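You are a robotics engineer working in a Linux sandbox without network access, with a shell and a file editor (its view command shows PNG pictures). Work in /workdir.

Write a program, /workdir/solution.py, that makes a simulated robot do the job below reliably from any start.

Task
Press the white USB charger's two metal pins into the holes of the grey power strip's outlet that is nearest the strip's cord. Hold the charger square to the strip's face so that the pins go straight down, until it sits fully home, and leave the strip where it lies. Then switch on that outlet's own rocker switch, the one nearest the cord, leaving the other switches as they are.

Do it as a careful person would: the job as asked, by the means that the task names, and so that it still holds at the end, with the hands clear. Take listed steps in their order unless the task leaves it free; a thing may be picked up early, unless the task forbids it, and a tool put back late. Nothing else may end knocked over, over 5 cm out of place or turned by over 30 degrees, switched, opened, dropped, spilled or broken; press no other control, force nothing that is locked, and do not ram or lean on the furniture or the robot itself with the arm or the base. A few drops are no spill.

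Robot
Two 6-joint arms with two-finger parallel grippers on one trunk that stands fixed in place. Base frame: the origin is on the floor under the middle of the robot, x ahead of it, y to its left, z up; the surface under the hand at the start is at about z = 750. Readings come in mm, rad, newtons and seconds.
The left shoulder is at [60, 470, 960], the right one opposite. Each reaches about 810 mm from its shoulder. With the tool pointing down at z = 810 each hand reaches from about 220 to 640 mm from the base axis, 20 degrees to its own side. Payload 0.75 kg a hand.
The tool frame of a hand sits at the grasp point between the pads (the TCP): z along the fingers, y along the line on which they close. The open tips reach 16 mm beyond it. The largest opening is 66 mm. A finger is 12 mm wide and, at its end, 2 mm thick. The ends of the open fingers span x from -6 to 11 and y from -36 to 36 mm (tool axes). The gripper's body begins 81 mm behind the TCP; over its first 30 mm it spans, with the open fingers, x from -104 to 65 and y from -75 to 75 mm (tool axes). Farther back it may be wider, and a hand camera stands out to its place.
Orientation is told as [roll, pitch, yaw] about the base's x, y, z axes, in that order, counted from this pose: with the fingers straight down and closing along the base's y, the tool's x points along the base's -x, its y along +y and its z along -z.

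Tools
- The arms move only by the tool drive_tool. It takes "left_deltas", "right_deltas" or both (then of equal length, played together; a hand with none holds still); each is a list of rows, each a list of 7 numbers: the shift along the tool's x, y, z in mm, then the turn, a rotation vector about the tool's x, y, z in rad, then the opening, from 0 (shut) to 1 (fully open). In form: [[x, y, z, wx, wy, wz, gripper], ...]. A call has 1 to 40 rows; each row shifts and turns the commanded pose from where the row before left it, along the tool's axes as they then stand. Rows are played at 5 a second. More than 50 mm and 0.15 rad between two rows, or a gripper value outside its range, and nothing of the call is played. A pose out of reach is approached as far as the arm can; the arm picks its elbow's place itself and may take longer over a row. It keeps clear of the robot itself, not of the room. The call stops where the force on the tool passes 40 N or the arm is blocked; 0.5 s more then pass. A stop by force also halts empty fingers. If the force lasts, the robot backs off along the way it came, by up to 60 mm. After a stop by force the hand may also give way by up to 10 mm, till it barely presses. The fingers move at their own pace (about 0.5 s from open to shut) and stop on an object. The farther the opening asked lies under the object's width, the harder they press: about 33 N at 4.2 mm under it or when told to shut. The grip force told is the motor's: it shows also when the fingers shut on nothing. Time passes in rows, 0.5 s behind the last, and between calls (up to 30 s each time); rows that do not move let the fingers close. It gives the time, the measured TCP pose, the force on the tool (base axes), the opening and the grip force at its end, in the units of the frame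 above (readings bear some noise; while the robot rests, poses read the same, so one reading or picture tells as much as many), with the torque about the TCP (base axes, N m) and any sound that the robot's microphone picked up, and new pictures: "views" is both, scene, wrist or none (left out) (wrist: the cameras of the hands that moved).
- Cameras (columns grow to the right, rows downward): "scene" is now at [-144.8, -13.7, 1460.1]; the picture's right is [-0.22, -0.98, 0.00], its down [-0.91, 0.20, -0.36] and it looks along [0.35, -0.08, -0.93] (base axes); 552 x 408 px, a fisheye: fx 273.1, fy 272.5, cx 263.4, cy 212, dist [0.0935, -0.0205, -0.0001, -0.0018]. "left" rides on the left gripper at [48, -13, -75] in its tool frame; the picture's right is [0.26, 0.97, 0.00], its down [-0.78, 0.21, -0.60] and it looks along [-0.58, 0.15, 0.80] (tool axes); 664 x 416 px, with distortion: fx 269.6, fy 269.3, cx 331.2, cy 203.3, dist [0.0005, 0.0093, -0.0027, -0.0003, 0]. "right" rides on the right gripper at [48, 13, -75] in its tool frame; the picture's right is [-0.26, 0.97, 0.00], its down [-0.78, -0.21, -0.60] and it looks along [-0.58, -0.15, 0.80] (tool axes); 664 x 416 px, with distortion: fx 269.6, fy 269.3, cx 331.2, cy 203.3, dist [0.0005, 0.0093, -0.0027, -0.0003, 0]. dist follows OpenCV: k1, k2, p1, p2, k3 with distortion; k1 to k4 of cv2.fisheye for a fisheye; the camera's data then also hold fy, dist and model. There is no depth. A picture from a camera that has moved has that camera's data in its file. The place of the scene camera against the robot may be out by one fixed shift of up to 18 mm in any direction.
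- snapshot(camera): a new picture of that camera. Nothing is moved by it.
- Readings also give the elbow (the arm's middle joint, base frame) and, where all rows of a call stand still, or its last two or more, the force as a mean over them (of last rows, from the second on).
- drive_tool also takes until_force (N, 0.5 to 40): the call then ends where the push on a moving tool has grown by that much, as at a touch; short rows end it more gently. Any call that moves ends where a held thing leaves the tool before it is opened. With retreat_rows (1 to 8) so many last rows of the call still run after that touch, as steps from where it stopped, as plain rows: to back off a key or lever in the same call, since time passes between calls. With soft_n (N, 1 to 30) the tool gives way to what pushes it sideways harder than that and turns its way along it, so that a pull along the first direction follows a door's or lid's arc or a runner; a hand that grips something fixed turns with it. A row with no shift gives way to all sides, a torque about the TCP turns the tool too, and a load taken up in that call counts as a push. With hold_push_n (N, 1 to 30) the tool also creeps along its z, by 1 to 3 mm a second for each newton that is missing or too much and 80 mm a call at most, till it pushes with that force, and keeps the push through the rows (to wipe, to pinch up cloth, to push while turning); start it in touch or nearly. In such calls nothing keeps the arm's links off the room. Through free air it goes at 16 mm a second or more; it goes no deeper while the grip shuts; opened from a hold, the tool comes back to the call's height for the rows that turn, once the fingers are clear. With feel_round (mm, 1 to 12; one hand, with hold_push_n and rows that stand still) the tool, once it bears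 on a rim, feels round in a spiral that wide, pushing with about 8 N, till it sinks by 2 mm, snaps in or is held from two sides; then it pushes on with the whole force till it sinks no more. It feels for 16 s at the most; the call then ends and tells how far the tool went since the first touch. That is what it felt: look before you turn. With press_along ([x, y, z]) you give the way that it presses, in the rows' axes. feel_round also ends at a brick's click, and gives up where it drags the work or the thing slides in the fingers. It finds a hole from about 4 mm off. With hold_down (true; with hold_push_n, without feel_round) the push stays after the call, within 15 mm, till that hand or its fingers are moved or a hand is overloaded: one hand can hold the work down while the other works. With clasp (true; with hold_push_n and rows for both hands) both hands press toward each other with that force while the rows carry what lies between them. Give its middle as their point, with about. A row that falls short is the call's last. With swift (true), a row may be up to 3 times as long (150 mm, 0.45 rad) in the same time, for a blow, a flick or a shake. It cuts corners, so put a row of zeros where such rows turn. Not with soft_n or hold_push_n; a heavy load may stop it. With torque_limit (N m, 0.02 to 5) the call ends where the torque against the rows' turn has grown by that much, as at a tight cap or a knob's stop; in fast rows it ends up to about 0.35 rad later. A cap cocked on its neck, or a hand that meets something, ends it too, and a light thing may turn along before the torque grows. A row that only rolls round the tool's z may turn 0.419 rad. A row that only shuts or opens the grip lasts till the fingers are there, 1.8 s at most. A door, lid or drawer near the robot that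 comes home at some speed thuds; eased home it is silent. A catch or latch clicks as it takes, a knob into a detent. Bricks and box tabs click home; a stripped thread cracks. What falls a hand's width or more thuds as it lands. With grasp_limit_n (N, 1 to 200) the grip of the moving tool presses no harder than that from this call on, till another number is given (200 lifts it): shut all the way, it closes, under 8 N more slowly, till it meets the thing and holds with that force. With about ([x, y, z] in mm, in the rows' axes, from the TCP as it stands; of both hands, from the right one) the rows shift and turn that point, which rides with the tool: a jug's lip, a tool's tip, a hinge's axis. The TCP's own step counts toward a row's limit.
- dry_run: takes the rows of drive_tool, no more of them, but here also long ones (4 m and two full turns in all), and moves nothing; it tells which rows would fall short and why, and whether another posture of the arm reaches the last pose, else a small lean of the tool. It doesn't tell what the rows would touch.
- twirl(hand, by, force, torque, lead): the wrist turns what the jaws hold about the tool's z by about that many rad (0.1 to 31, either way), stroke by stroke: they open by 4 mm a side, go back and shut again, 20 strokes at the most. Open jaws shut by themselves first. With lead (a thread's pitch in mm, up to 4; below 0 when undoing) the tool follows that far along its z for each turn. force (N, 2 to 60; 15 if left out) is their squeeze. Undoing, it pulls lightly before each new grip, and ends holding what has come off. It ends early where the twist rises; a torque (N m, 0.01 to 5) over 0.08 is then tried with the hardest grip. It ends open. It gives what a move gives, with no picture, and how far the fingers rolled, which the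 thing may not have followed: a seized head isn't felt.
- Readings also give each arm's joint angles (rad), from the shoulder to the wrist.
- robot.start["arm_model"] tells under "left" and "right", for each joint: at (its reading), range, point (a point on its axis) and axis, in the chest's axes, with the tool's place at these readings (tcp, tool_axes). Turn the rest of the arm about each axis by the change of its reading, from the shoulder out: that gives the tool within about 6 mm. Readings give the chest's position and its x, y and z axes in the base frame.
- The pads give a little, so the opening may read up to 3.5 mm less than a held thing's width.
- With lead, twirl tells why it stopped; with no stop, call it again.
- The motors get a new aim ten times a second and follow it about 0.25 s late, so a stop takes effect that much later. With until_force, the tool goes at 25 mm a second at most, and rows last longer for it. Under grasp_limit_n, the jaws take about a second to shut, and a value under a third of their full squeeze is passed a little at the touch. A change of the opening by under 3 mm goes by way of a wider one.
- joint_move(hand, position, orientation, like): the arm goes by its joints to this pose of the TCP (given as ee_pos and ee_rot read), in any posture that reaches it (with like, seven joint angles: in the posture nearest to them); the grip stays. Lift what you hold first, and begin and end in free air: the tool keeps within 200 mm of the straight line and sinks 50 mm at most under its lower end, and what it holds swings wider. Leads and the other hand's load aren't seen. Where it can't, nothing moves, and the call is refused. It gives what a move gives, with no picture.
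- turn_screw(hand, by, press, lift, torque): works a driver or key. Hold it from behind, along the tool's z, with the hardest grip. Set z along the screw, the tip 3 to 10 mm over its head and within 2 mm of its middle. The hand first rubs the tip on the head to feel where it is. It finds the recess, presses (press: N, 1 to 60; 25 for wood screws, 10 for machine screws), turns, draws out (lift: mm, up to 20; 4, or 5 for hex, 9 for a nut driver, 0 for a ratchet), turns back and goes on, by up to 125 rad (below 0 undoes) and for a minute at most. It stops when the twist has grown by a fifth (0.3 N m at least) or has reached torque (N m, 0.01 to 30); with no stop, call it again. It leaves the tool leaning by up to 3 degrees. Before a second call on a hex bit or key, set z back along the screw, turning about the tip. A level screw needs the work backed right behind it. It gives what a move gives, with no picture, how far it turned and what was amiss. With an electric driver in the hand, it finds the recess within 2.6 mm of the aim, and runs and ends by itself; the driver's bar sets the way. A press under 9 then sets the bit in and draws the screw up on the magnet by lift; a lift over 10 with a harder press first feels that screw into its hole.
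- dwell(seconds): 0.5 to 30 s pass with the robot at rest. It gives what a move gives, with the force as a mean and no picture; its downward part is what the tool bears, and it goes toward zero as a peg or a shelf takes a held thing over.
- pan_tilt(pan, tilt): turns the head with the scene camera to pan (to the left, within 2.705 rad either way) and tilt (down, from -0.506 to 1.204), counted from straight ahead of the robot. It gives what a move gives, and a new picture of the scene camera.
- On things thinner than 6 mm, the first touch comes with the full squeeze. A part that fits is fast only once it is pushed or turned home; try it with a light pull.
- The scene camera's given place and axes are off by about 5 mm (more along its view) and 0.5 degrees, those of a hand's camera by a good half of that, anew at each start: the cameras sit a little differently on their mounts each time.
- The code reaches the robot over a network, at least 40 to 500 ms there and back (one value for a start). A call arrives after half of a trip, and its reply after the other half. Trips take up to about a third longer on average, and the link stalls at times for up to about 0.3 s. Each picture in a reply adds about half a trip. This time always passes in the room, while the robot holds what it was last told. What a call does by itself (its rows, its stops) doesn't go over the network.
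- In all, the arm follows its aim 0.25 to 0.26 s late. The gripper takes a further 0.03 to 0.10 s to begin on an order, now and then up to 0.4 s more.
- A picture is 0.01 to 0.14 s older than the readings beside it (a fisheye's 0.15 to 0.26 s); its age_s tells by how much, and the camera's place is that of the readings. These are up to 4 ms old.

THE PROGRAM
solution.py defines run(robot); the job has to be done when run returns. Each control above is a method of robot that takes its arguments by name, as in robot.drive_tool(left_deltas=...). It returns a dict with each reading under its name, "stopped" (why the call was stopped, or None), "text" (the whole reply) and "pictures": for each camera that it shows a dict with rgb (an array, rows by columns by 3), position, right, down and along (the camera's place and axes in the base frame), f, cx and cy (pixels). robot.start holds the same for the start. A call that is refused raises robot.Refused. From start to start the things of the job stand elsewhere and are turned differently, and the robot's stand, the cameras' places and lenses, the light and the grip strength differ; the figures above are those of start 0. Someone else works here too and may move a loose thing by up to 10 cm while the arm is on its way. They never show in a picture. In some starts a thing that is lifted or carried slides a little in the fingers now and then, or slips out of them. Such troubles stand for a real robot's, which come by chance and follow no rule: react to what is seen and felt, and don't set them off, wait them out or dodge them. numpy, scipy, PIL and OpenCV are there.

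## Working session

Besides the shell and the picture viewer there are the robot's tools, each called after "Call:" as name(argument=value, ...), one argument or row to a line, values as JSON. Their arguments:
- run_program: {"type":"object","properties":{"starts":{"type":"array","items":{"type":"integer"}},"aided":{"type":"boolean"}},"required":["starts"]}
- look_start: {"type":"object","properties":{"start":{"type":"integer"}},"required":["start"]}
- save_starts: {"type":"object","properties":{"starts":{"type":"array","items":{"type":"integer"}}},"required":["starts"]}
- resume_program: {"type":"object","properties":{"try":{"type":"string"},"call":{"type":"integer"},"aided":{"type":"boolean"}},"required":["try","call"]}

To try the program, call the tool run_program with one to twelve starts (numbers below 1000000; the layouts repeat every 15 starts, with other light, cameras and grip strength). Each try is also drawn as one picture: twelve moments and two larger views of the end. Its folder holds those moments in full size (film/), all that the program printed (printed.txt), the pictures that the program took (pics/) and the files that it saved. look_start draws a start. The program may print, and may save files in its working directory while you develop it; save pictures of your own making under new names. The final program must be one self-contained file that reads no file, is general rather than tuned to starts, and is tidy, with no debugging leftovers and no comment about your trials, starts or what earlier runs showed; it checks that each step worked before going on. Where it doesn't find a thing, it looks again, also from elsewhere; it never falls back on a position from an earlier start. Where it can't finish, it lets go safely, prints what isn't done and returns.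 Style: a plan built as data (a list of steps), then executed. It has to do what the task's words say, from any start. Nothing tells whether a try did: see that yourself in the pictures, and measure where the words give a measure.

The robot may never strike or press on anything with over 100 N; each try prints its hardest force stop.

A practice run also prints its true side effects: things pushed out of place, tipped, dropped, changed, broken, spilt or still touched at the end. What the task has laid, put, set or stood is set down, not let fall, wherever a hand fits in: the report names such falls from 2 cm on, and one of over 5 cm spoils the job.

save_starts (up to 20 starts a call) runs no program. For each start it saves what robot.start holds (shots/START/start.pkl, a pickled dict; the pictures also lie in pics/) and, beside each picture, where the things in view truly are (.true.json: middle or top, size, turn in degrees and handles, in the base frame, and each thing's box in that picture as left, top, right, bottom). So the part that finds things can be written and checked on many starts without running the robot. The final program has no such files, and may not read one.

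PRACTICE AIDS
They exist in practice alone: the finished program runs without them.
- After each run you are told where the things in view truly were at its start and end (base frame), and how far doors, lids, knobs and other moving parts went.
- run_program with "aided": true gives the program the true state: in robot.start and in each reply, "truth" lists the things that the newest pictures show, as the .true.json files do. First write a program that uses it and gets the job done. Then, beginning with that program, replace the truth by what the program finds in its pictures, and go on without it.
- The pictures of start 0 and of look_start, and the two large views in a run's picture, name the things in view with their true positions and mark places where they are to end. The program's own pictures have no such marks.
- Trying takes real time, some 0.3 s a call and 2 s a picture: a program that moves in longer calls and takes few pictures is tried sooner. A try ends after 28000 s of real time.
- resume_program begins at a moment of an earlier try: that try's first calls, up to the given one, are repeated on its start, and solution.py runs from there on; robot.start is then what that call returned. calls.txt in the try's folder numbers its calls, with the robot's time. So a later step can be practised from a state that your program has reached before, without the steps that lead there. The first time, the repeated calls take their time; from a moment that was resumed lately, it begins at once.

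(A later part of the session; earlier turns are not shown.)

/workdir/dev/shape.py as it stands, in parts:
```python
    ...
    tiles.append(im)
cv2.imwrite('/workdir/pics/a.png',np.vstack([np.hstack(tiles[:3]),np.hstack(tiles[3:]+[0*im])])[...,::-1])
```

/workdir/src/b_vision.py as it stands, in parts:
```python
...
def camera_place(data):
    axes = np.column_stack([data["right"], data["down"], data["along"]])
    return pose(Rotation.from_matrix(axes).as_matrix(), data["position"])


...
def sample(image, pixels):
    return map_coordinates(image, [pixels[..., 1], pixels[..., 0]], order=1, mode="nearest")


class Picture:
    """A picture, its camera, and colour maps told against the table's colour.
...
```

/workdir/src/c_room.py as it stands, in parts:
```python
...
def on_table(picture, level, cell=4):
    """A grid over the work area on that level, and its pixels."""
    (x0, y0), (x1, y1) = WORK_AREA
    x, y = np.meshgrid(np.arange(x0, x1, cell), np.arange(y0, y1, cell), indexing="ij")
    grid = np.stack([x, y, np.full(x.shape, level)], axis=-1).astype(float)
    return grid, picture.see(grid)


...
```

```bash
    return [middle for _, middle in sorted(fits, key=lambda fit: fit[0])]


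class Room:
    """What the hands must keep clear of: table, platform, strip and the clutter on the table."""

    CELL = 4
    LAYERS = ((0, 4), (14, 40), (56, 145))  # what may reach the first height is given the second

    def __init__(self):
        self.table, self.strip, self.clutter = TABLE_Z, None, []

    def map_clutter(self, scene, charger=None):
        """Takes whatever is not bare table, strip or charger in the scene picture for clutter."""
        warm, pink = cv2.blur(scene.warm, (3, 3)), cv2.blur(scene.pink, (3, 3))
        odd = (abs(warm - 2 * pink) > 0.075) | (abs(warm) > 0.13) | (scene.light < scene.DARK)
        known = [] if self.strip is None else [carry(self.strip, box_corners(STRIP_BOX))]
        known += [] if charger is None else [carry(charger, np.vstack(PARTS))]
        for points in known:
            odd &= cv2.dilate(scene.cover(scene.see(points)), disc(9)) == 0
        odd = cv2.morphologyEx(odd.astype(np.uint8), cv2.MORPH_OPEN, disc(2))
        bulky = cv2.morphologyEx(odd, cv2.MORPH_OPEN, disc(7))
        self.clutter = []
        for least, height in self.LAYERS:
            filled = True
            for z in np.linspace(0, least, 5):
                grid, pixels = on_table(scene, self.table + z, self.CELL)
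                filled &= sample((bulky if least else odd).astype(np.float32), pixels) > 0.5
            filled &= grid[..., 0] > PLATFORM_BOX[1][0] + 55
            if filled.any():
                self.clutter.append((height, distance_transform_edt(~filled) * self.CELL))

    def distance(self, points, with_table=True):
        """Distance of points from the nearest obstacle."""
        height = points[..., 2] - self.table
        nearest = box_distance(points, PLATFORM_BOX)
        if with_table:
            nearest = np.minimum(nearest, height)
        if self.strip is not None:
            local = carry(inv(self.strip), points)
            for box in (STRIP_BOX, ROCKERS_BOX, CORD_BOX):
                nearest = np.minimum(nearest, box_distance(local, box))
        for top, beside in self.clutter:
            cells = np.round((points[..., :2] - WORK_AREA[0]) / self.CELL).astype(int)
            inside = np.clip(cells, 0, np.array(beside.shape) - 1)
            sideways = beside[inside[..., 0], inside[..., 1]] + norm(cells - inside) * self.CELL
            nearest = np.minimum(nearest, np.hypot(sideways, np.maximum(height - top, 0)) - 3)
        return nearest


EOF
cat > src/d_arm.py <<'EOF'
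# ---------------------------------------------------------------- the arms

def hand_points(gap):
    """Points on the hand's hull in the tool frame, for this opening."""
    points = []
    for z, half_width, thickness in ((16, 6, 2), (4, 10, 6), (-10, 15, 10), (-30, 23, 16),
                                     (-52, 30, 22), (-80, 24, 22)):
        for x, side, depth in product((-half_width, half_width), (-1, 1), (0, thickness)):
            points.append((x, side * (gap / 2 + depth), z))
    points += product((-22, 22), (-76, -40, 0, 40, 76), (-81, -104))
    points += product((42, 66), (-24, 24), (-74, -97))
    points += product((-105, -65), (-26, 26), (-102, -135))
    points += product((-32, 32), (-28, 28), (-150, -220))
    return np.array(points, float)


class Arm:
    """One arm: its kinematics, its calibration and its motion.

    Joint vectors are motor readings; the links truly stand at these plus `offsets`.
    """

    LOW = np.array([-3.054, -1.815, 0.38, -3.054, -1.832, -3.054])
    HIGH = np.array([3.054, 1.221, 3.106, 3.054, 2.199, 3.054])
    UPPER_ARM, FOREARM, HAND = np.array([60, 0, 300.0]), 300.0, 199.8
    LEVER = np.array([500, 550, 400, 150, 200, 40.0])  # about how many mm a joint moves the work
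    STICK = np.array([6, 28, 14, 9, 9, 9]) * 1e-3  # span of commands over which a joint sticks

    def __init__(self, robot, name):
        self.robot, self.name = robot, name
        self.sign = 1 if name == "right" else -1
        self.shoulder = np.add(robot.start["chest position"], (60, -470 * self.sign, 0))
        self.offsets, self.tone, self.opening = np.zeros(6), None, 1.0
        self.lag = np.outer((-0.5, 0.5), self.STICK)
        self.note(robot.start)
        self.aim = self.joints
        self.mount = inv(self.forward(self.joints)) @ camera_place(robot.start["pictures"][name])
        self.given_mount = self.mount

    # kinematics

    def elbow(self, joints):
        q = np.moveaxis(joints, -1, 0)
        return (shift(self.shoulder) @ spin(Z, self.sign * q[0]) @ spin(Y, q[1])
                @ shift(self.UPPER_ARM) @ spin(Y, q[2]))

    def forward(self, joints):
        q = np.moveaxis(joints, -1, 0)
        return (self.elbow(joints) @ shift(self.FOREARM * Z) @ spin(Z, self.sign * q[3])
                @ spin(Y, q[4]) @ spin(Z, self.sign * q[5]) @ shift(self.HAND * Z))

    def inverse(self, tools):
        """Joints for each pose, with the wrist bent either way (second last axis)."""
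        wrist = carry(tools, -self.HAND * Z) - self.shoulder
        upper, crook = norm(self.UPPER_ARM), np.arctan2(*self.UPPER_ARM[::2])
        cosine = (norm(wrist) ** 2 - upper ** 2 - self.FOREARM ** 2) / (2 * upper * self.FOREARM)
        bend = np.arccos(np.clip(cosine, -1, 1))
        waist = np.arctan2(wrist[..., 1], wrist[..., 0])
        lean = (np.arctan2(norm(wrist[..., :2]), wrist[..., 2])
                - np.arctan2(self.FOREARM * np.sin(bend), upper + self.FOREARM * np.cos(bend)))
        rest = spin(Y, -lean - bend) @ spin(Z, -waist) @ tools
        return np.stack([np.stack([
            self.sign * waist, lean - crook, bend + crook,
            self.sign * np.arctan2(way * rest[..., 1, 2], way * rest[..., 0, 2]),
            way * np.arccos(np.clip(rest[..., 2, 2], -1, 1)),
            self.sign * np.arctan2(way * rest[..., 2, 1], -way * rest[..., 2, 0])], axis=-1)
            for way in (1, -1)], axis=-2)

    def postures(self, tools):
        return self.inverse(tools) - self.offsets

    def play_left(self, joints):
        """Angle by which the joints are from the nearest end of their range."""
        return np.minimum(joints - self.LOW, self.HIGH - joints).min(axis=-1)

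    def tool_at(self, joints):
        return self.forward(joints + self.offsets)

    @property
    def tool(self):
        return self.tool_at(self.joints)

    def clearance(self, room, joints, gap):
        """Room that hand and forearm have to spare, beyond a margin that grows from the TCP."""
        hull, tools = hand_points(gap), self.tool_at(joints)
        hand = room.distance(carry(tools, hull)) - 1.5 - 0.07 * norm(hull)
        forearm = carry(self.elbow(joints + self.offsets), np.outer((100, 170, 240, 300), Z))
        return np.minimum(hand.min(axis=-1), room.distance(forearm).min(axis=-1) - 55)

    def ease(self, room, tools, aways, gap, enough=12):
        """How freely the arm can go between each pair of poses (below 0: it can't).

        Also gives the joints for the second pose of the pair.
        """
        near, far = self.postures(tools), self.postures(aways)
        play = np.minimum(self.play_left(near), self.play_left(far)) - 0.04
        play = np.where(abs(near - far).max(axis=-1) < 0.7, play, -1)
        play = np.minimum(play, np.minimum(abs(near[..., 4]), abs(far[..., 4])) - 0.12)
        way = (np.minimum(play, 0.15) + (0.01, 0)).argmax(axis=-1)
        index = (*np.indices(way.shape), way)
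        near, far, ease = near[index], far[index], np.minimum(80 * play[index], enough)
        good = ease > 0
        if good.any():
            ease[good] = np.minimum(ease[good], self.clearance(room, near[good], gap))
        return ease, far

    # readings

    def note(self, reply):
        self.reply = reply
        rotation = Rotation.from_euler("xyz", reply[self.name + "_ee_rot"]).as_matrix()
        read = pose(rotation * (-1, 1, -1), reply[self.name + "_ee_pos"])
        coarse = np.delete(reply[self.name + "_joint angles"], 2)
        fine = min(self.inverse(read), key=lambda joints: norm(joints - coarse))
        self.joints = fine if abs(fine - coarse).max() < 0.03 else coarse
        self.gap = reply[self.name + "_finger_gap"]

    def look(self):
        self.note(self.robot.drive_tool(**{self.name + "_deltas": [[0] * 6 + [self.opening]]},
                                        views="wrist"))
        picture = Picture(self.reply["pictures"][self.name], self.tool @ self.mount, self.tone)
        self.tone = picture.tone
        return picture

    # motion

    def drive(self, rows, **options):
        rows = [[*map(float, row), self.opening] for row in rows]
        self.note(self.robot.drive_tool(**{self.name + "_deltas": rows}, **options))
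        return self.reply["stopped"]

    def follow(self, path):
        """Commands these joint vectors, one a row."""
        for begin in range(0, len(path), 39):
            part = path[begin:begin + 39]
            tools = self.forward(np.vstack([self.aim, part, part[-1]]))
            stopped = self.drive(pack(inv(tools[:-1]) @ tools[1:]))
            self.aim = part[-1]
            distance, angle = apart(tools[-1], self.forward(self.joints))
            if stopped or distance > 35 or angle > 8 * DEG:
                self.aim = self.joints
                raise Trouble(f"the {self.name} arm fell short: {stopped or 'out of reach'}")

    def set_gap(self, gap):
        self.opening = gap / FULL_GAP
        self.drive(np.zeros((3, 6)))

    def at_heights(self, path, heights):
        """The path with the shoulder turned so that the TCP keeps to these heights."""
        path = path.copy()
        for _ in range(4):
            places = self.tool_at(path)[:, :3, 3]
            reach = np.maximum(norm(places[:, :2] - self.shoulder[:2]), 150)
            path[:, 1] = np.minimum(path[:, 1] + (places[:, 2] - heights) / reach, self.HIGH[1])
        return path

    def travel(self, room, goal, load=None):
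        """Goes to these joints on the lowest clear way; `load` holds points of what is carried."""
        ends = np.array([self.joints, goal])
        levels = self.tool_at(ends)[:, 2, 3]
        share = np.linspace(0, 1, 161)
        for rise in (None, 0, 25, 50, 80, 120, 170, 230):
            if rise is None:
                along, heights = share, np.interp(share, (0, 1), levels)
            else:
                along = np.interp(share, (0.2, 0.8), (0, 1))
                top = levels.max() + rise
                heights = np.interp(share, (0, 0.2, 0.8, 1), (levels[0], top, top, levels[1]))
            path = self.at_heights(ends[0] + np.outer(along, ends[1] - ends[0]), heights)
            tools = self.tool_at(path)
            spare = self.clearance(room, path, max(self.gap, self.opening * FULL_GAP))
            if load is not None:
                spare = np.minimum(spare, room.distance(carry(tools, load)).min(axis=1))
            distance, angle = apart(tools[:-1], tools[1:])
            swing = abs(np.diff(path, axis=0)).max(axis=1)
            time = np.cumsum([0, *np.maximum(distance / 28, np.maximum(angle, swing) / 0.11)])
            wanted = np.minimum(18, np.minimum(spare[0] + 3 * time,
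                                               spare[-1] + 3 * (time[-1] - time)) - 3)
            if np.all(spare >= wanted):
                count = int(time[-1] * 1.25) + 2
                slow_ends = np.diff(np.sin(np.linspace(0, np.pi, count + 1)[:, None] * 0), axis=0)
                ticks = time[-1] * np.linspace(0, 1, count + 1)[1:]
                return self.follow(np.column_stack([np.interp(ticks, time, q) for q in path.T]))
        raise Trouble(f"no clear way for the {self.name} arm")

    def line(self, target, stride):
        """Joint vectors along the straight way to a pose, in the present posture."""
        six = pack(inv(self.tool) @ target)
        count = int(max(norm(six[:3]) / stride, norm(six[3:]) / 0.05)) + 1
        path = [self.joints]
        for choices in self.postures(self.tool @ unpack(np.outer(np.arange(1, count + 1) / count, six))):
            path.append(min(choices, key=lambda joints: norm(joints - path[-1])))
        path = np.array(path)
        if self.play_left(path[-1]) < -0.02 or abs(np.diff(path, axis=0)).max() > 0.6:
            raise Trouble(f"the {self.name} arm can't reach there")
        return path[1:]

    def glide(self, target, within=1.0, tries=5, stride=6):
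        """Goes straight to a pose; each joint's command leads by what its friction holds back."""
        for _ in range(tries):
            start, path = self.joints, self.line(target, stride)
            miss = path[-1] - start
            live = abs(miss) * self.LEVER > within / 3
            side, joints = (miss > 0).astype(int), np.arange(6)
            self.follow(np.where(live, path + self.lag[side, joints], start + self.lag.mean(axis=0)))
            stuck = (self.joints - start) / np.where(live, miss, 1) < 0.25
            seen = self.aim - self.joints + stuck * np.sign(miss) * 0.08 * self.STICK
            seen = np.clip(seen, -1.5 * self.STICK - 0.01, 1.5 * self.STICK + 0.01)
            span = np.clip((seen - self.lag[1 - side, joints]) * np.sign(miss),
                           0.6 * self.STICK, 1.5 * self.STICK)
            self.lag[side[live], joints[live]] = seen[live]
            self.lag[1 - side[live], joints[live]] = (seen - np.sign(miss) * span)[live]
            distance, angle = apart(self.tool, target)
            if distance < within and angle < within * DEG:
                return True
        return False

    def views(self, room, target, elevations, distances):
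        """Joints from which the camera sees the target beyond the fingers, and their ease."""
        around, up, away, roll = np.array(list(product(
            np.arange(0, 360, 20) * DEG, np.array(elevations) * DEG, distances, (0, -0.4, 0.4)))).T
        sight = -np.column_stack([np.cos(around) * np.cos(up), np.sin(around) * np.cos(up),
                                  np.sin(up)])
        level = np.column_stack([np.sin(around), -np.cos(around), 0 * around])
        aimed = facing(self.mount[:3, :3] @ (0, -0.38, 1), Y)
        tools = (shift(target - sight * away[:, None]) @ facing(sight, level) @ spin(Z, roll)
                 @ inv(aimed) @ shift(-self.mount[:3, 3]))
        ease, joints = self.ease(room, tools, tools, FULL_GAP, enough=40)
        spare = np.where(ease > 0, self.clearance(room, joints, FULL_GAP), -1)
        good = (ease > 3) & (spare > 20)
        return joints[good], up[good]


def calibrate(arms, records, strip):
    """Fits joint offsets and camera mounts to sightings of the strip; gives its pose and the misfit."""
    def unfold(values):
        for arm, own in zip(arms, values[4:].reshape(-1, 12)):
            arm.offsets, arm.mount = own[:6], arm.given_mount @ unpack(own[6:])
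        return flat_pose(*values[:4])

    rough = np.diag([0.7] * 3 + [0.2 * DEG] * 3) ** 2
    weights = [np.linalg.cholesky(np.linalg.inv(seen.spread + rough)).T for _, _, seen in records]
    usual = np.tile([1.5 * DEG] * 3 + [3 * DEG] * 3 + [3, 3, 6] + [0.4 * DEG] * 3, len(arms))

    def misses(values):
        lying = unfold(values)
        views = [weight @ pack(inv(arm.tool_at(joints) @ arm.mount @ seen.pose) @ lying)
                 for (arm, joints, seen), weight in zip(records, weights)]
        return np.concatenate([*views, values[4:] / usual, [(values[2] - TABLE_Z - STRIP_HEIGHT) / 3]])

    start = np.concatenate([strip[:3, 3], [heading_of(strip)], np.zeros(12 * len(arms))])
    fit = least_squares(misses, start, x_scale="jac")
    return unfold(fit.x), norm(fit.fun[:6 * len(records)].reshape(-1, 6)).max()


EOF
cat > dev/t_vision.py <<'EOF'
import sys,pickle,time,json
src=''.join(open(f'/workdir/src/{n}.py').read() for n in ['a_head','b_vision','c_room','d_arm'])
exec(src)
np.set_printoptions(precision=2,suppress=True,linewidth=200)
def truth(s):
    T={}
    for c in ['scene','left','right']:
        for t in json.load(open(f'/workdir/shots/{s}/pics/000_{c}.true.json'))['things']: T.setdefault(t['name'],t)
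    return T
def true_strip(T):
    h=(T['power strip']['yaw']-90)*DEG
    return flat_pose(*T['fifth outlet switch']['centre'][:2],783,h)@shift((0,37,0))
EOF
cat > dev/t1.py <<'EOF'
exec(open('/workdir/dev/t_vision.py').read())
tiles=[]
for s in range(15):
    r=pickle.load(open(f'/workdir/shots/{s}/start.pkl','rb'));T=truth(s);S=true_strip(T)
    d=r['pictures']['scene'];sc=Picture(d,camera_place(d))
    m=spot_strip(sc,783);cs=spot_chargers(sc,769)
    print(s,'strip',None if m is None else (m-carry(S,STRIP_MIDDLE))[:2].round(),'chargers',[(c-T['USB charger']['centre'])[:2].round() for c in cs][:3],end=' ')
    for h in ['left','right']:
        d=r['pictures'][h]
        try: p=Picture(d,camera_place(d))
        except Trouble: continue
        t=time.time();g=sight_strip(p,783)
        print('|',h,None if g is None else (g.holes.sum(),np.round(apart(S,p.place@g.pose),2)),round(time.time()-t,1),end=' ')
    print()
EOF
python3 dev/t1.py
```

```text
0 strip [-10.   4.] chargers [array([198., 439.]), array([8., 6.]), array([ -83., -202.])] | left (np.int64(15), array([14.04,  0.03])) 0.2 | right (np.int64(13), array([4.78, 0.1 ])) 0.1 
1 strip None chargers [array([ 9., 15.]), array([  46., -122.]), array([207., 416.])] | left (np.int64(7), array([6.93, 0.02])) 0.1 | right (np.int64(6), array([11.66,  0.06])) 0.1 
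2 strip [-58.  22.] chargers [array([-2., 18.]), array([286., 373.]), array([219., -63.])] | left (np.int64(12), array([31.61,  0.07])) 0.1 | right None 0.0 
3 strip [-44.  12.] chargers [array([4., 0.]), array([225., 418.]), array([ -96., -318.])] | left (np.int64(11), array([53.97,  0.07])) 0.1 
4 strip [-26.   7.] chargers [array([6., 5.]), array([-150., -113.]), array([ 21., 422.])] | left (np.int64(6), array([29.77,  0.08])) 0.1 | right (np.int64(7), array([49.57,  0.05])) 0.1 
5 strip None chargers [array([-6., 12.]), array([-194.,  537.]), array([199., 462.])] | left (np.int64(11), array([11.23,  0.04])) 0.2 | right (np.int64(9), array([49.63,  0.12])) 0.1 
6 strip [-19.  21.] chargers [array([-0., 16.]), array([242., 423.]), array([  74., -116.])] | left (np.int64(15), array([5.07, 0.02])) 0.2 | right (np.int64(8), array([26.71,  0.07])) 0.2 
7 strip [-14.   1.] chargers [array([4., 9.]), array([ -54., -386.]), array([160., 363.])] | left (np.int64(15), array([6.34, 0.06])) 0.2 | right (np.int64(10), array([11.39,  0.05])) 0.2 
8 strip [-12.   5.] chargers [array([-4.,  8.]), array([332., 536.]), array([173., 530.])] | left (np.int64(12), array([12.  ,  0.04])) 0.1 | right (np.int64(9), array([28.14,  0.09])) 0.1 
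9 strip [-4.  3.] chargers [array([131., 484.]), array([14.,  6.]), array([-28., 471.])] | left (np.int64(12), array([6.7, 0.1])) 0.2 | right None 0.0 
10 strip [-35.  25.] chargers [array([6., 9.]), array([ -60., -281.]), array([253., 556.])] | left (np.int64(12), array([18.49,  0.04])) 0.2 | right (np.int64(11), array([5.53, 0.05])) 0.1 
11 strip None chargers [array([-1.,  1.]), array([211., 506.]), array([256., 423.])] | left None 0.0 | right (np.int64(6), array([14.61,  0.05])) 0.1 
12 strip [-16.   9.] chargers [array([ 5., 10.]), array([186., 454.]), array([ 66., 353.])] | left (np.int64(15), array([14.54,  0.05])) 0.2 | right None 0.0 
13 strip [-59.  26.] chargers [array([-5., 16.]), array([342., 372.]), array([343., 442.])] | left None 0.1 | right None 0.0 Traceback (most recent call last):
  File "/workdir/dev/t1.py", line 4, in <module>
    r=pickle.load(open(f'/workdir/shots/{s}/start.pkl','rb'));T=truth(s);S=true_strip(T)
                                                                           ~~~~~~~~~~^^^
  File "<string>", line 12, in true_strip
KeyError: 'fifth outlet switch'
```

```bash
cd /workdir; ls src dev
cat > dev/t2.py <<'EOF'
exec(open('/workdir/dev/t_vision.py').read())
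tiles=[]
for s in [1,2,5,10,11,14]:
    r=pickle.load(open(f'/workdir/shots/{s}/start.pkl','rb'))
    d=r['pictures']['scene'];sc=Picture(d,camera_place(d));g,px=on_table(sc,783)
    rgb=np.stack([sample(sc.rgb[...,c],px) for c in range(3)],-1)*1.5
    w,p=sample(cv2.blur(sc.warm,(3,3)),px),sample(cv2.blur(sc.pink,(3,3)),px)
    gray=lambda x:np.repeat(x[...,None],3,2)
    tiles.append(np.hstack([rgb,gray(128+w*700),gray(128+p*1200),gray(128+(w-2*p)*600)]).clip(0,255))
cv2.imwrite('/workdir/pics/a.png',cv2.resize(np.vstack(tiles).astype(np.uint8),None,fx=1.4,fy=1.4)[...,::-1])
EOF
python3 dev/t2.py
```

```text
dev:
cal_charger.py
cal_strip.py
errmodel.py
kin.py
mont.py
poses.pkl
shape.py
t1.py
t_vision.py

src:
a_head.py
b_vision.py
c_room.py
d_arm.py
```

View /workdir/pics/a.png

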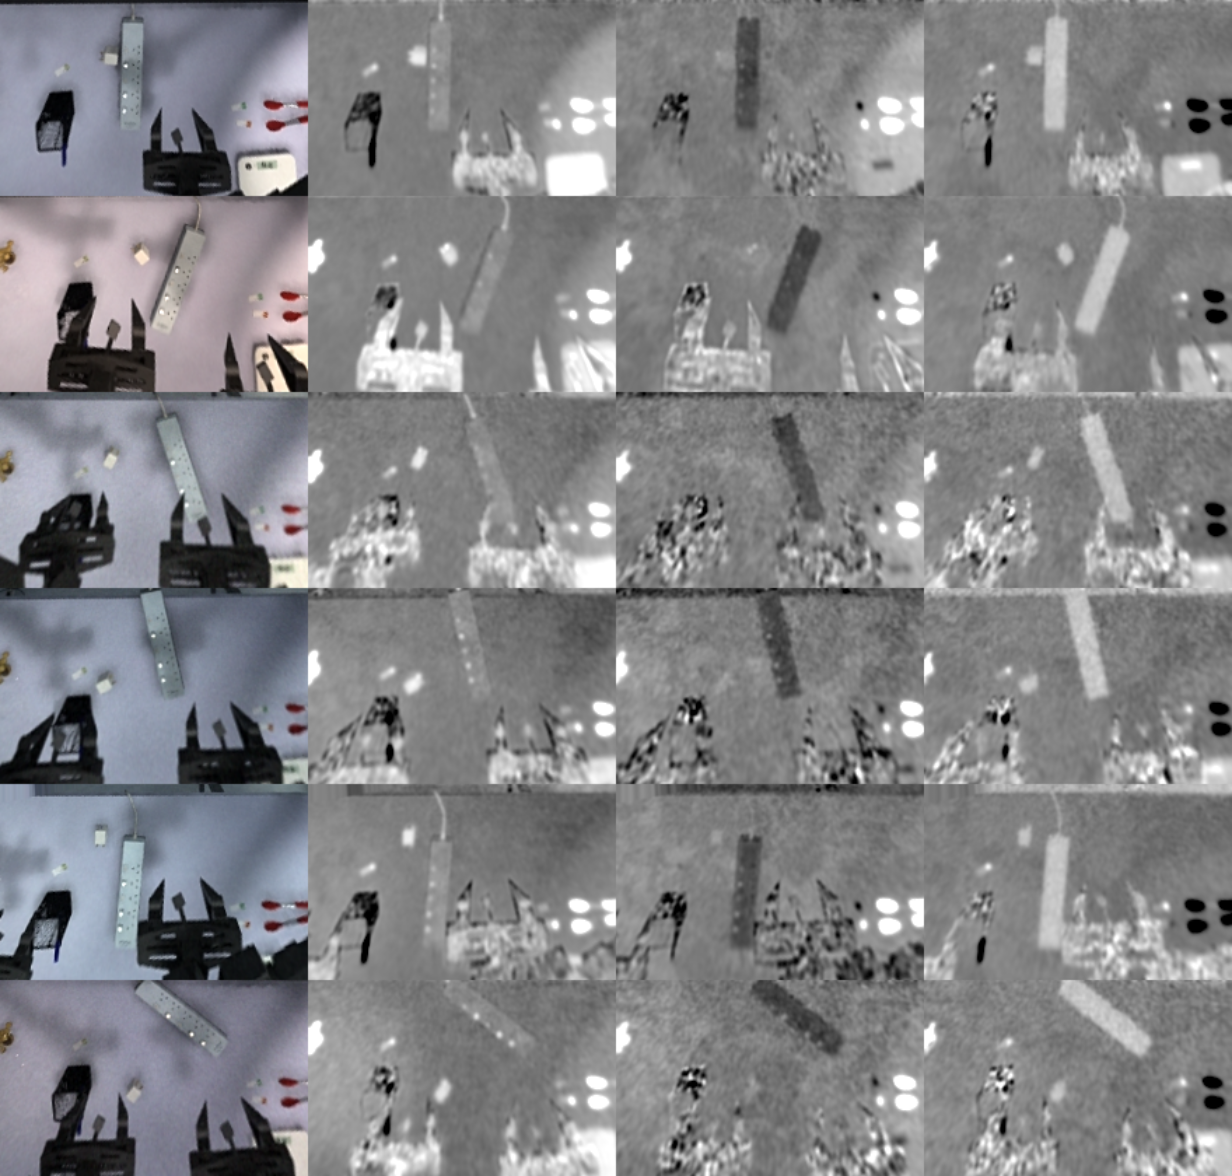

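```bash
cd /workdir; ls -la . src dev runs; cat src/a_head.py
```

```text
.:
total 44
drwxr-xr-x  8 agent agent 4096 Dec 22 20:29 .
drwxr-xr-x 22 root  root  4096 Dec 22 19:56 ..
drwxr-xr-x  2 agent agent 4096 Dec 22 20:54 dev
drwxr-xr-x  2 agent agent 4096 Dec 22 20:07 pics
drwxr-xr-x  5 agent agent 4096 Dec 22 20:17 runs
drwxr-xr-x 17 agent agent 4096 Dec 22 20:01 shots
-rw-r--r--  1 agent agent 5348 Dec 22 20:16 solution.py
drwxr-xr-x  2 agent agent 4096 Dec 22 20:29 src
drwxr-xr-x  3 agent agent 4096 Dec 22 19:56 start0

dev:
total 4912
drwxr-xr-x 2 agent agent    4096 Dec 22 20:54 .
drwxr-xr-x 8 agent agent    4096 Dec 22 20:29 ..
-rw-r--r-- 1 agent agent    5434 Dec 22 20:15 cal_charger.py
-rw-r--r-- 1 agent agent    3495 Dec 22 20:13 cal_strip.py
-rw-r--r-- 1 agent agent    2512 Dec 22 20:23 errmodel.py
-rw-r--r-- 1 agent agent    4360 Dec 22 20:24 kin.py
-rw-r--r-- 1 agent agent     719 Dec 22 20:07 mont.py
-rw-r--r-- 1 agent agent 4975998 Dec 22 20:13 poses.pkl
-rw-r--r-- 1 agent agent    1386 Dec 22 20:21 shape.py
-rw-r--r-- 1 agent agent     750 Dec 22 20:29 t1.py
-rw-r--r-- 1 agent agent     630 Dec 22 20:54 t2.py
-rw-r--r-- 1 agent agent     529 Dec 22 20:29 t_vision.py

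runs:
total 20
drwxr-xr-x 5 agent agent 4096 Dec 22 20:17 .
drwxr-xr-x 8 agent agent 4096 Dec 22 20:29 ..
drwxr-xr-x 4 agent agent 4096 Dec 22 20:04 002_start0
drwxr-xr-x 4 agent agent 4096 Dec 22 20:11 003_start2
drwxr-xr-x 4 agent agent 4096 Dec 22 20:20 004_start12

src:
total 60
drwxr-xr-x 2 agent agent  4096 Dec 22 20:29 .
drwxr-xr-x 8 agent agent  4096 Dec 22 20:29 ..
-rw-r--r-- 1 agent agent  4739 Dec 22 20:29 a_head.py
-rw-r--r-- 1 agent agent 16858 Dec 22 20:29 b_vision.py
-rw-r--r-- 1 agent agent  4480 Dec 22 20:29 c_room.py
-rw-r--r-- 1 agent agent 13170 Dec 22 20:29 d_arm.py
"""Plug the USB charger into the outlet nearest the strip's cord and switch that outlet on.

The arms calibrate themselves on the strip's hole pattern. The charger is then found, laid handy
if need be, taken with a leaning hand, turned pins down and steered into the holes by the hand's
camera. Lengths are in mm, angles in rad, poses are 4 x 4 matrices in the base frame.

Strip frame: origin on the face, between the two pin holes of the outlet nearest the cord; x away
from the cord, y away from the rockers, z up. Charger frame: origin between the roots of the pins,
z toward its back; it coincides with the strip frame when the charger is home.
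"""
from collections import namedtuple
from itertools import product

import cv2
import numpy as np
from scipy.ndimage import distance_transform_edt, gaussian_filter1d, map_coordinates
from scipy.optimize import least_squares
from scipy.spatial.transform import Rotation

X, Y, Z = np.eye(3)
DEG = np.pi / 180
TABLE_Z = 750.0

STRIP_HEIGHT = 33.0
STRIP_BOX = ((-77, -50.5, -STRIP_HEIGHT), (235, 13.5, 0))
ROCKERS_BOX = ((-10, -43, 0), (182, -31, 5))
CORD_BOX = ((-120, -28, -STRIP_HEIGHT), (-77, -9, -8))
OUTLET_PITCH = 43.0
HOLES = np.array([(OUTLET_PITCH * k + x, y, 0) for k in range(5)
                  for x, y in ((-9.5, 0), (9.5, 0), (0, -15))])
LAMPS = np.array([(OUTLET_PITCH * k, -37, 3.5) for k in range(5)])
STRIP_MIDDLE = np.mean(STRIP_BOX, axis=0) * (1, 1, 0)

BODY_MIDDLE = np.array([0, -6.6, 20.0])
BODY_HALF = np.array([16, 19, 20.0])
BODY_ROUNDING = 5.5
PIN_X, PIN_LENGTH, PIN_RADIUS = 9.5, 13.0, 1.75

FULL_GAP = 66.0
PLATFORM_BOX = ((-400, -700, 0), (195, 700, 838))
WORK_AREA = ((200, -420), (760, 460))


class Trouble(Exception):
    """A step did not give the result that it checks for."""


# ---------------------------------------------------------------- geometry

def pose(rotation=np.eye(3), position=(0, 0, 0)):
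    rotation, position = np.asarray(rotation, float), np.asarray(position, float)
    result = np.zeros(np.broadcast_shapes(rotation.shape[:-2], position.shape[:-1]) + (4, 4))
    result[..., :3, :3], result[..., :3, 3], result[..., 3, 3] = rotation, position, 1
    return result


def shift(vector):
    return pose(position=vector)


def turn(vector):
    vector = np.asarray(vector, float)
    matrices = Rotation.from_rotvec(vector.reshape(-1, 3)).as_matrix()
    return pose(matrices.reshape(vector.shape[:-1] + (3, 3)))


def spin(axis, angle):
    return turn(np.multiply.outer(angle, axis))


def inv(frame):
    rotation = np.swapaxes(frame[..., :3, :3], -1, -2)
    return pose(rotation, -(rotation @ frame[..., :3, 3:])[..., 0])


def carry(frame, points):
    """Points of a frame, told in the frame's parent."""
    points = np.asarray(points, float)
    if points.ndim == 1:
        return frame[..., :3, :3] @ points + frame[..., :3, 3]
    return points @ np.swapaxes(frame[..., :3, :3], -1, -2) + frame[..., None, :3, 3]


def pack(frame):
    """A pose as six numbers: shift, then rotation vector."""
    turns = Rotation.from_matrix(frame[..., :3, :3].reshape(-1, 3, 3)).as_rotvec()
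    return np.concatenate([frame[..., :3, 3], turns.reshape(frame.shape[:-2] + (3,))], axis=-1)


def unpack(six):
    return shift(six[..., :3]) @ turn(six[..., 3:])


def norm(vectors):
    return np.linalg.norm(vectors, axis=-1)


def unit(vectors):
    return vectors / norm(vectors)[..., None]


def apart(first, second):
    """Distance and angle between two poses."""
    six = pack(inv(first) @ second)
    return norm(six[..., :3]), norm(six[..., 3:])


def facing(z, y):
    """The orientation with this z axis whose y axis lies nearest to the given one."""
    z = unit(np.asarray(z, float))
    x = unit(np.cross(y, z))
    return pose(np.stack([x, np.cross(z, x), z], axis=-1))


def flat_pose(x, y, z, heading):
    return shift((x, y, z)) @ spin(Z, heading)


def heading_of(frame):
    return np.arctan2(frame[1, 0], frame[0, 0])


def box_corners(box):
    return np.array(list(product(*np.transpose(box))), float)


def box_distance(points, box):
    low, high = np.asarray(box, float)
    beyond = np.maximum(low - points, points - high)
    return norm(np.maximum(beyond, 0)) + np.minimum(beyond.max(axis=-1), 0)


def body_distance(points):
    """Distance from the charger's rounded body, for points in the charger frame."""
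    core = BODY_HALF - BODY_ROUNDING
    return box_distance(points, (BODY_MIDDLE - core, BODY_MIDDLE + core)) - BODY_ROUNDING


def resting(up, middle, heading):
    """Pose of the charger with its direction `up` on top and the body's middle at that place."""
    level = inv(facing(up, Y if abs(up[2]) > 0.5 else Z))
    return shift(middle) @ spin(Z, heading) @ level @ shift(-BODY_MIDDLE)
```

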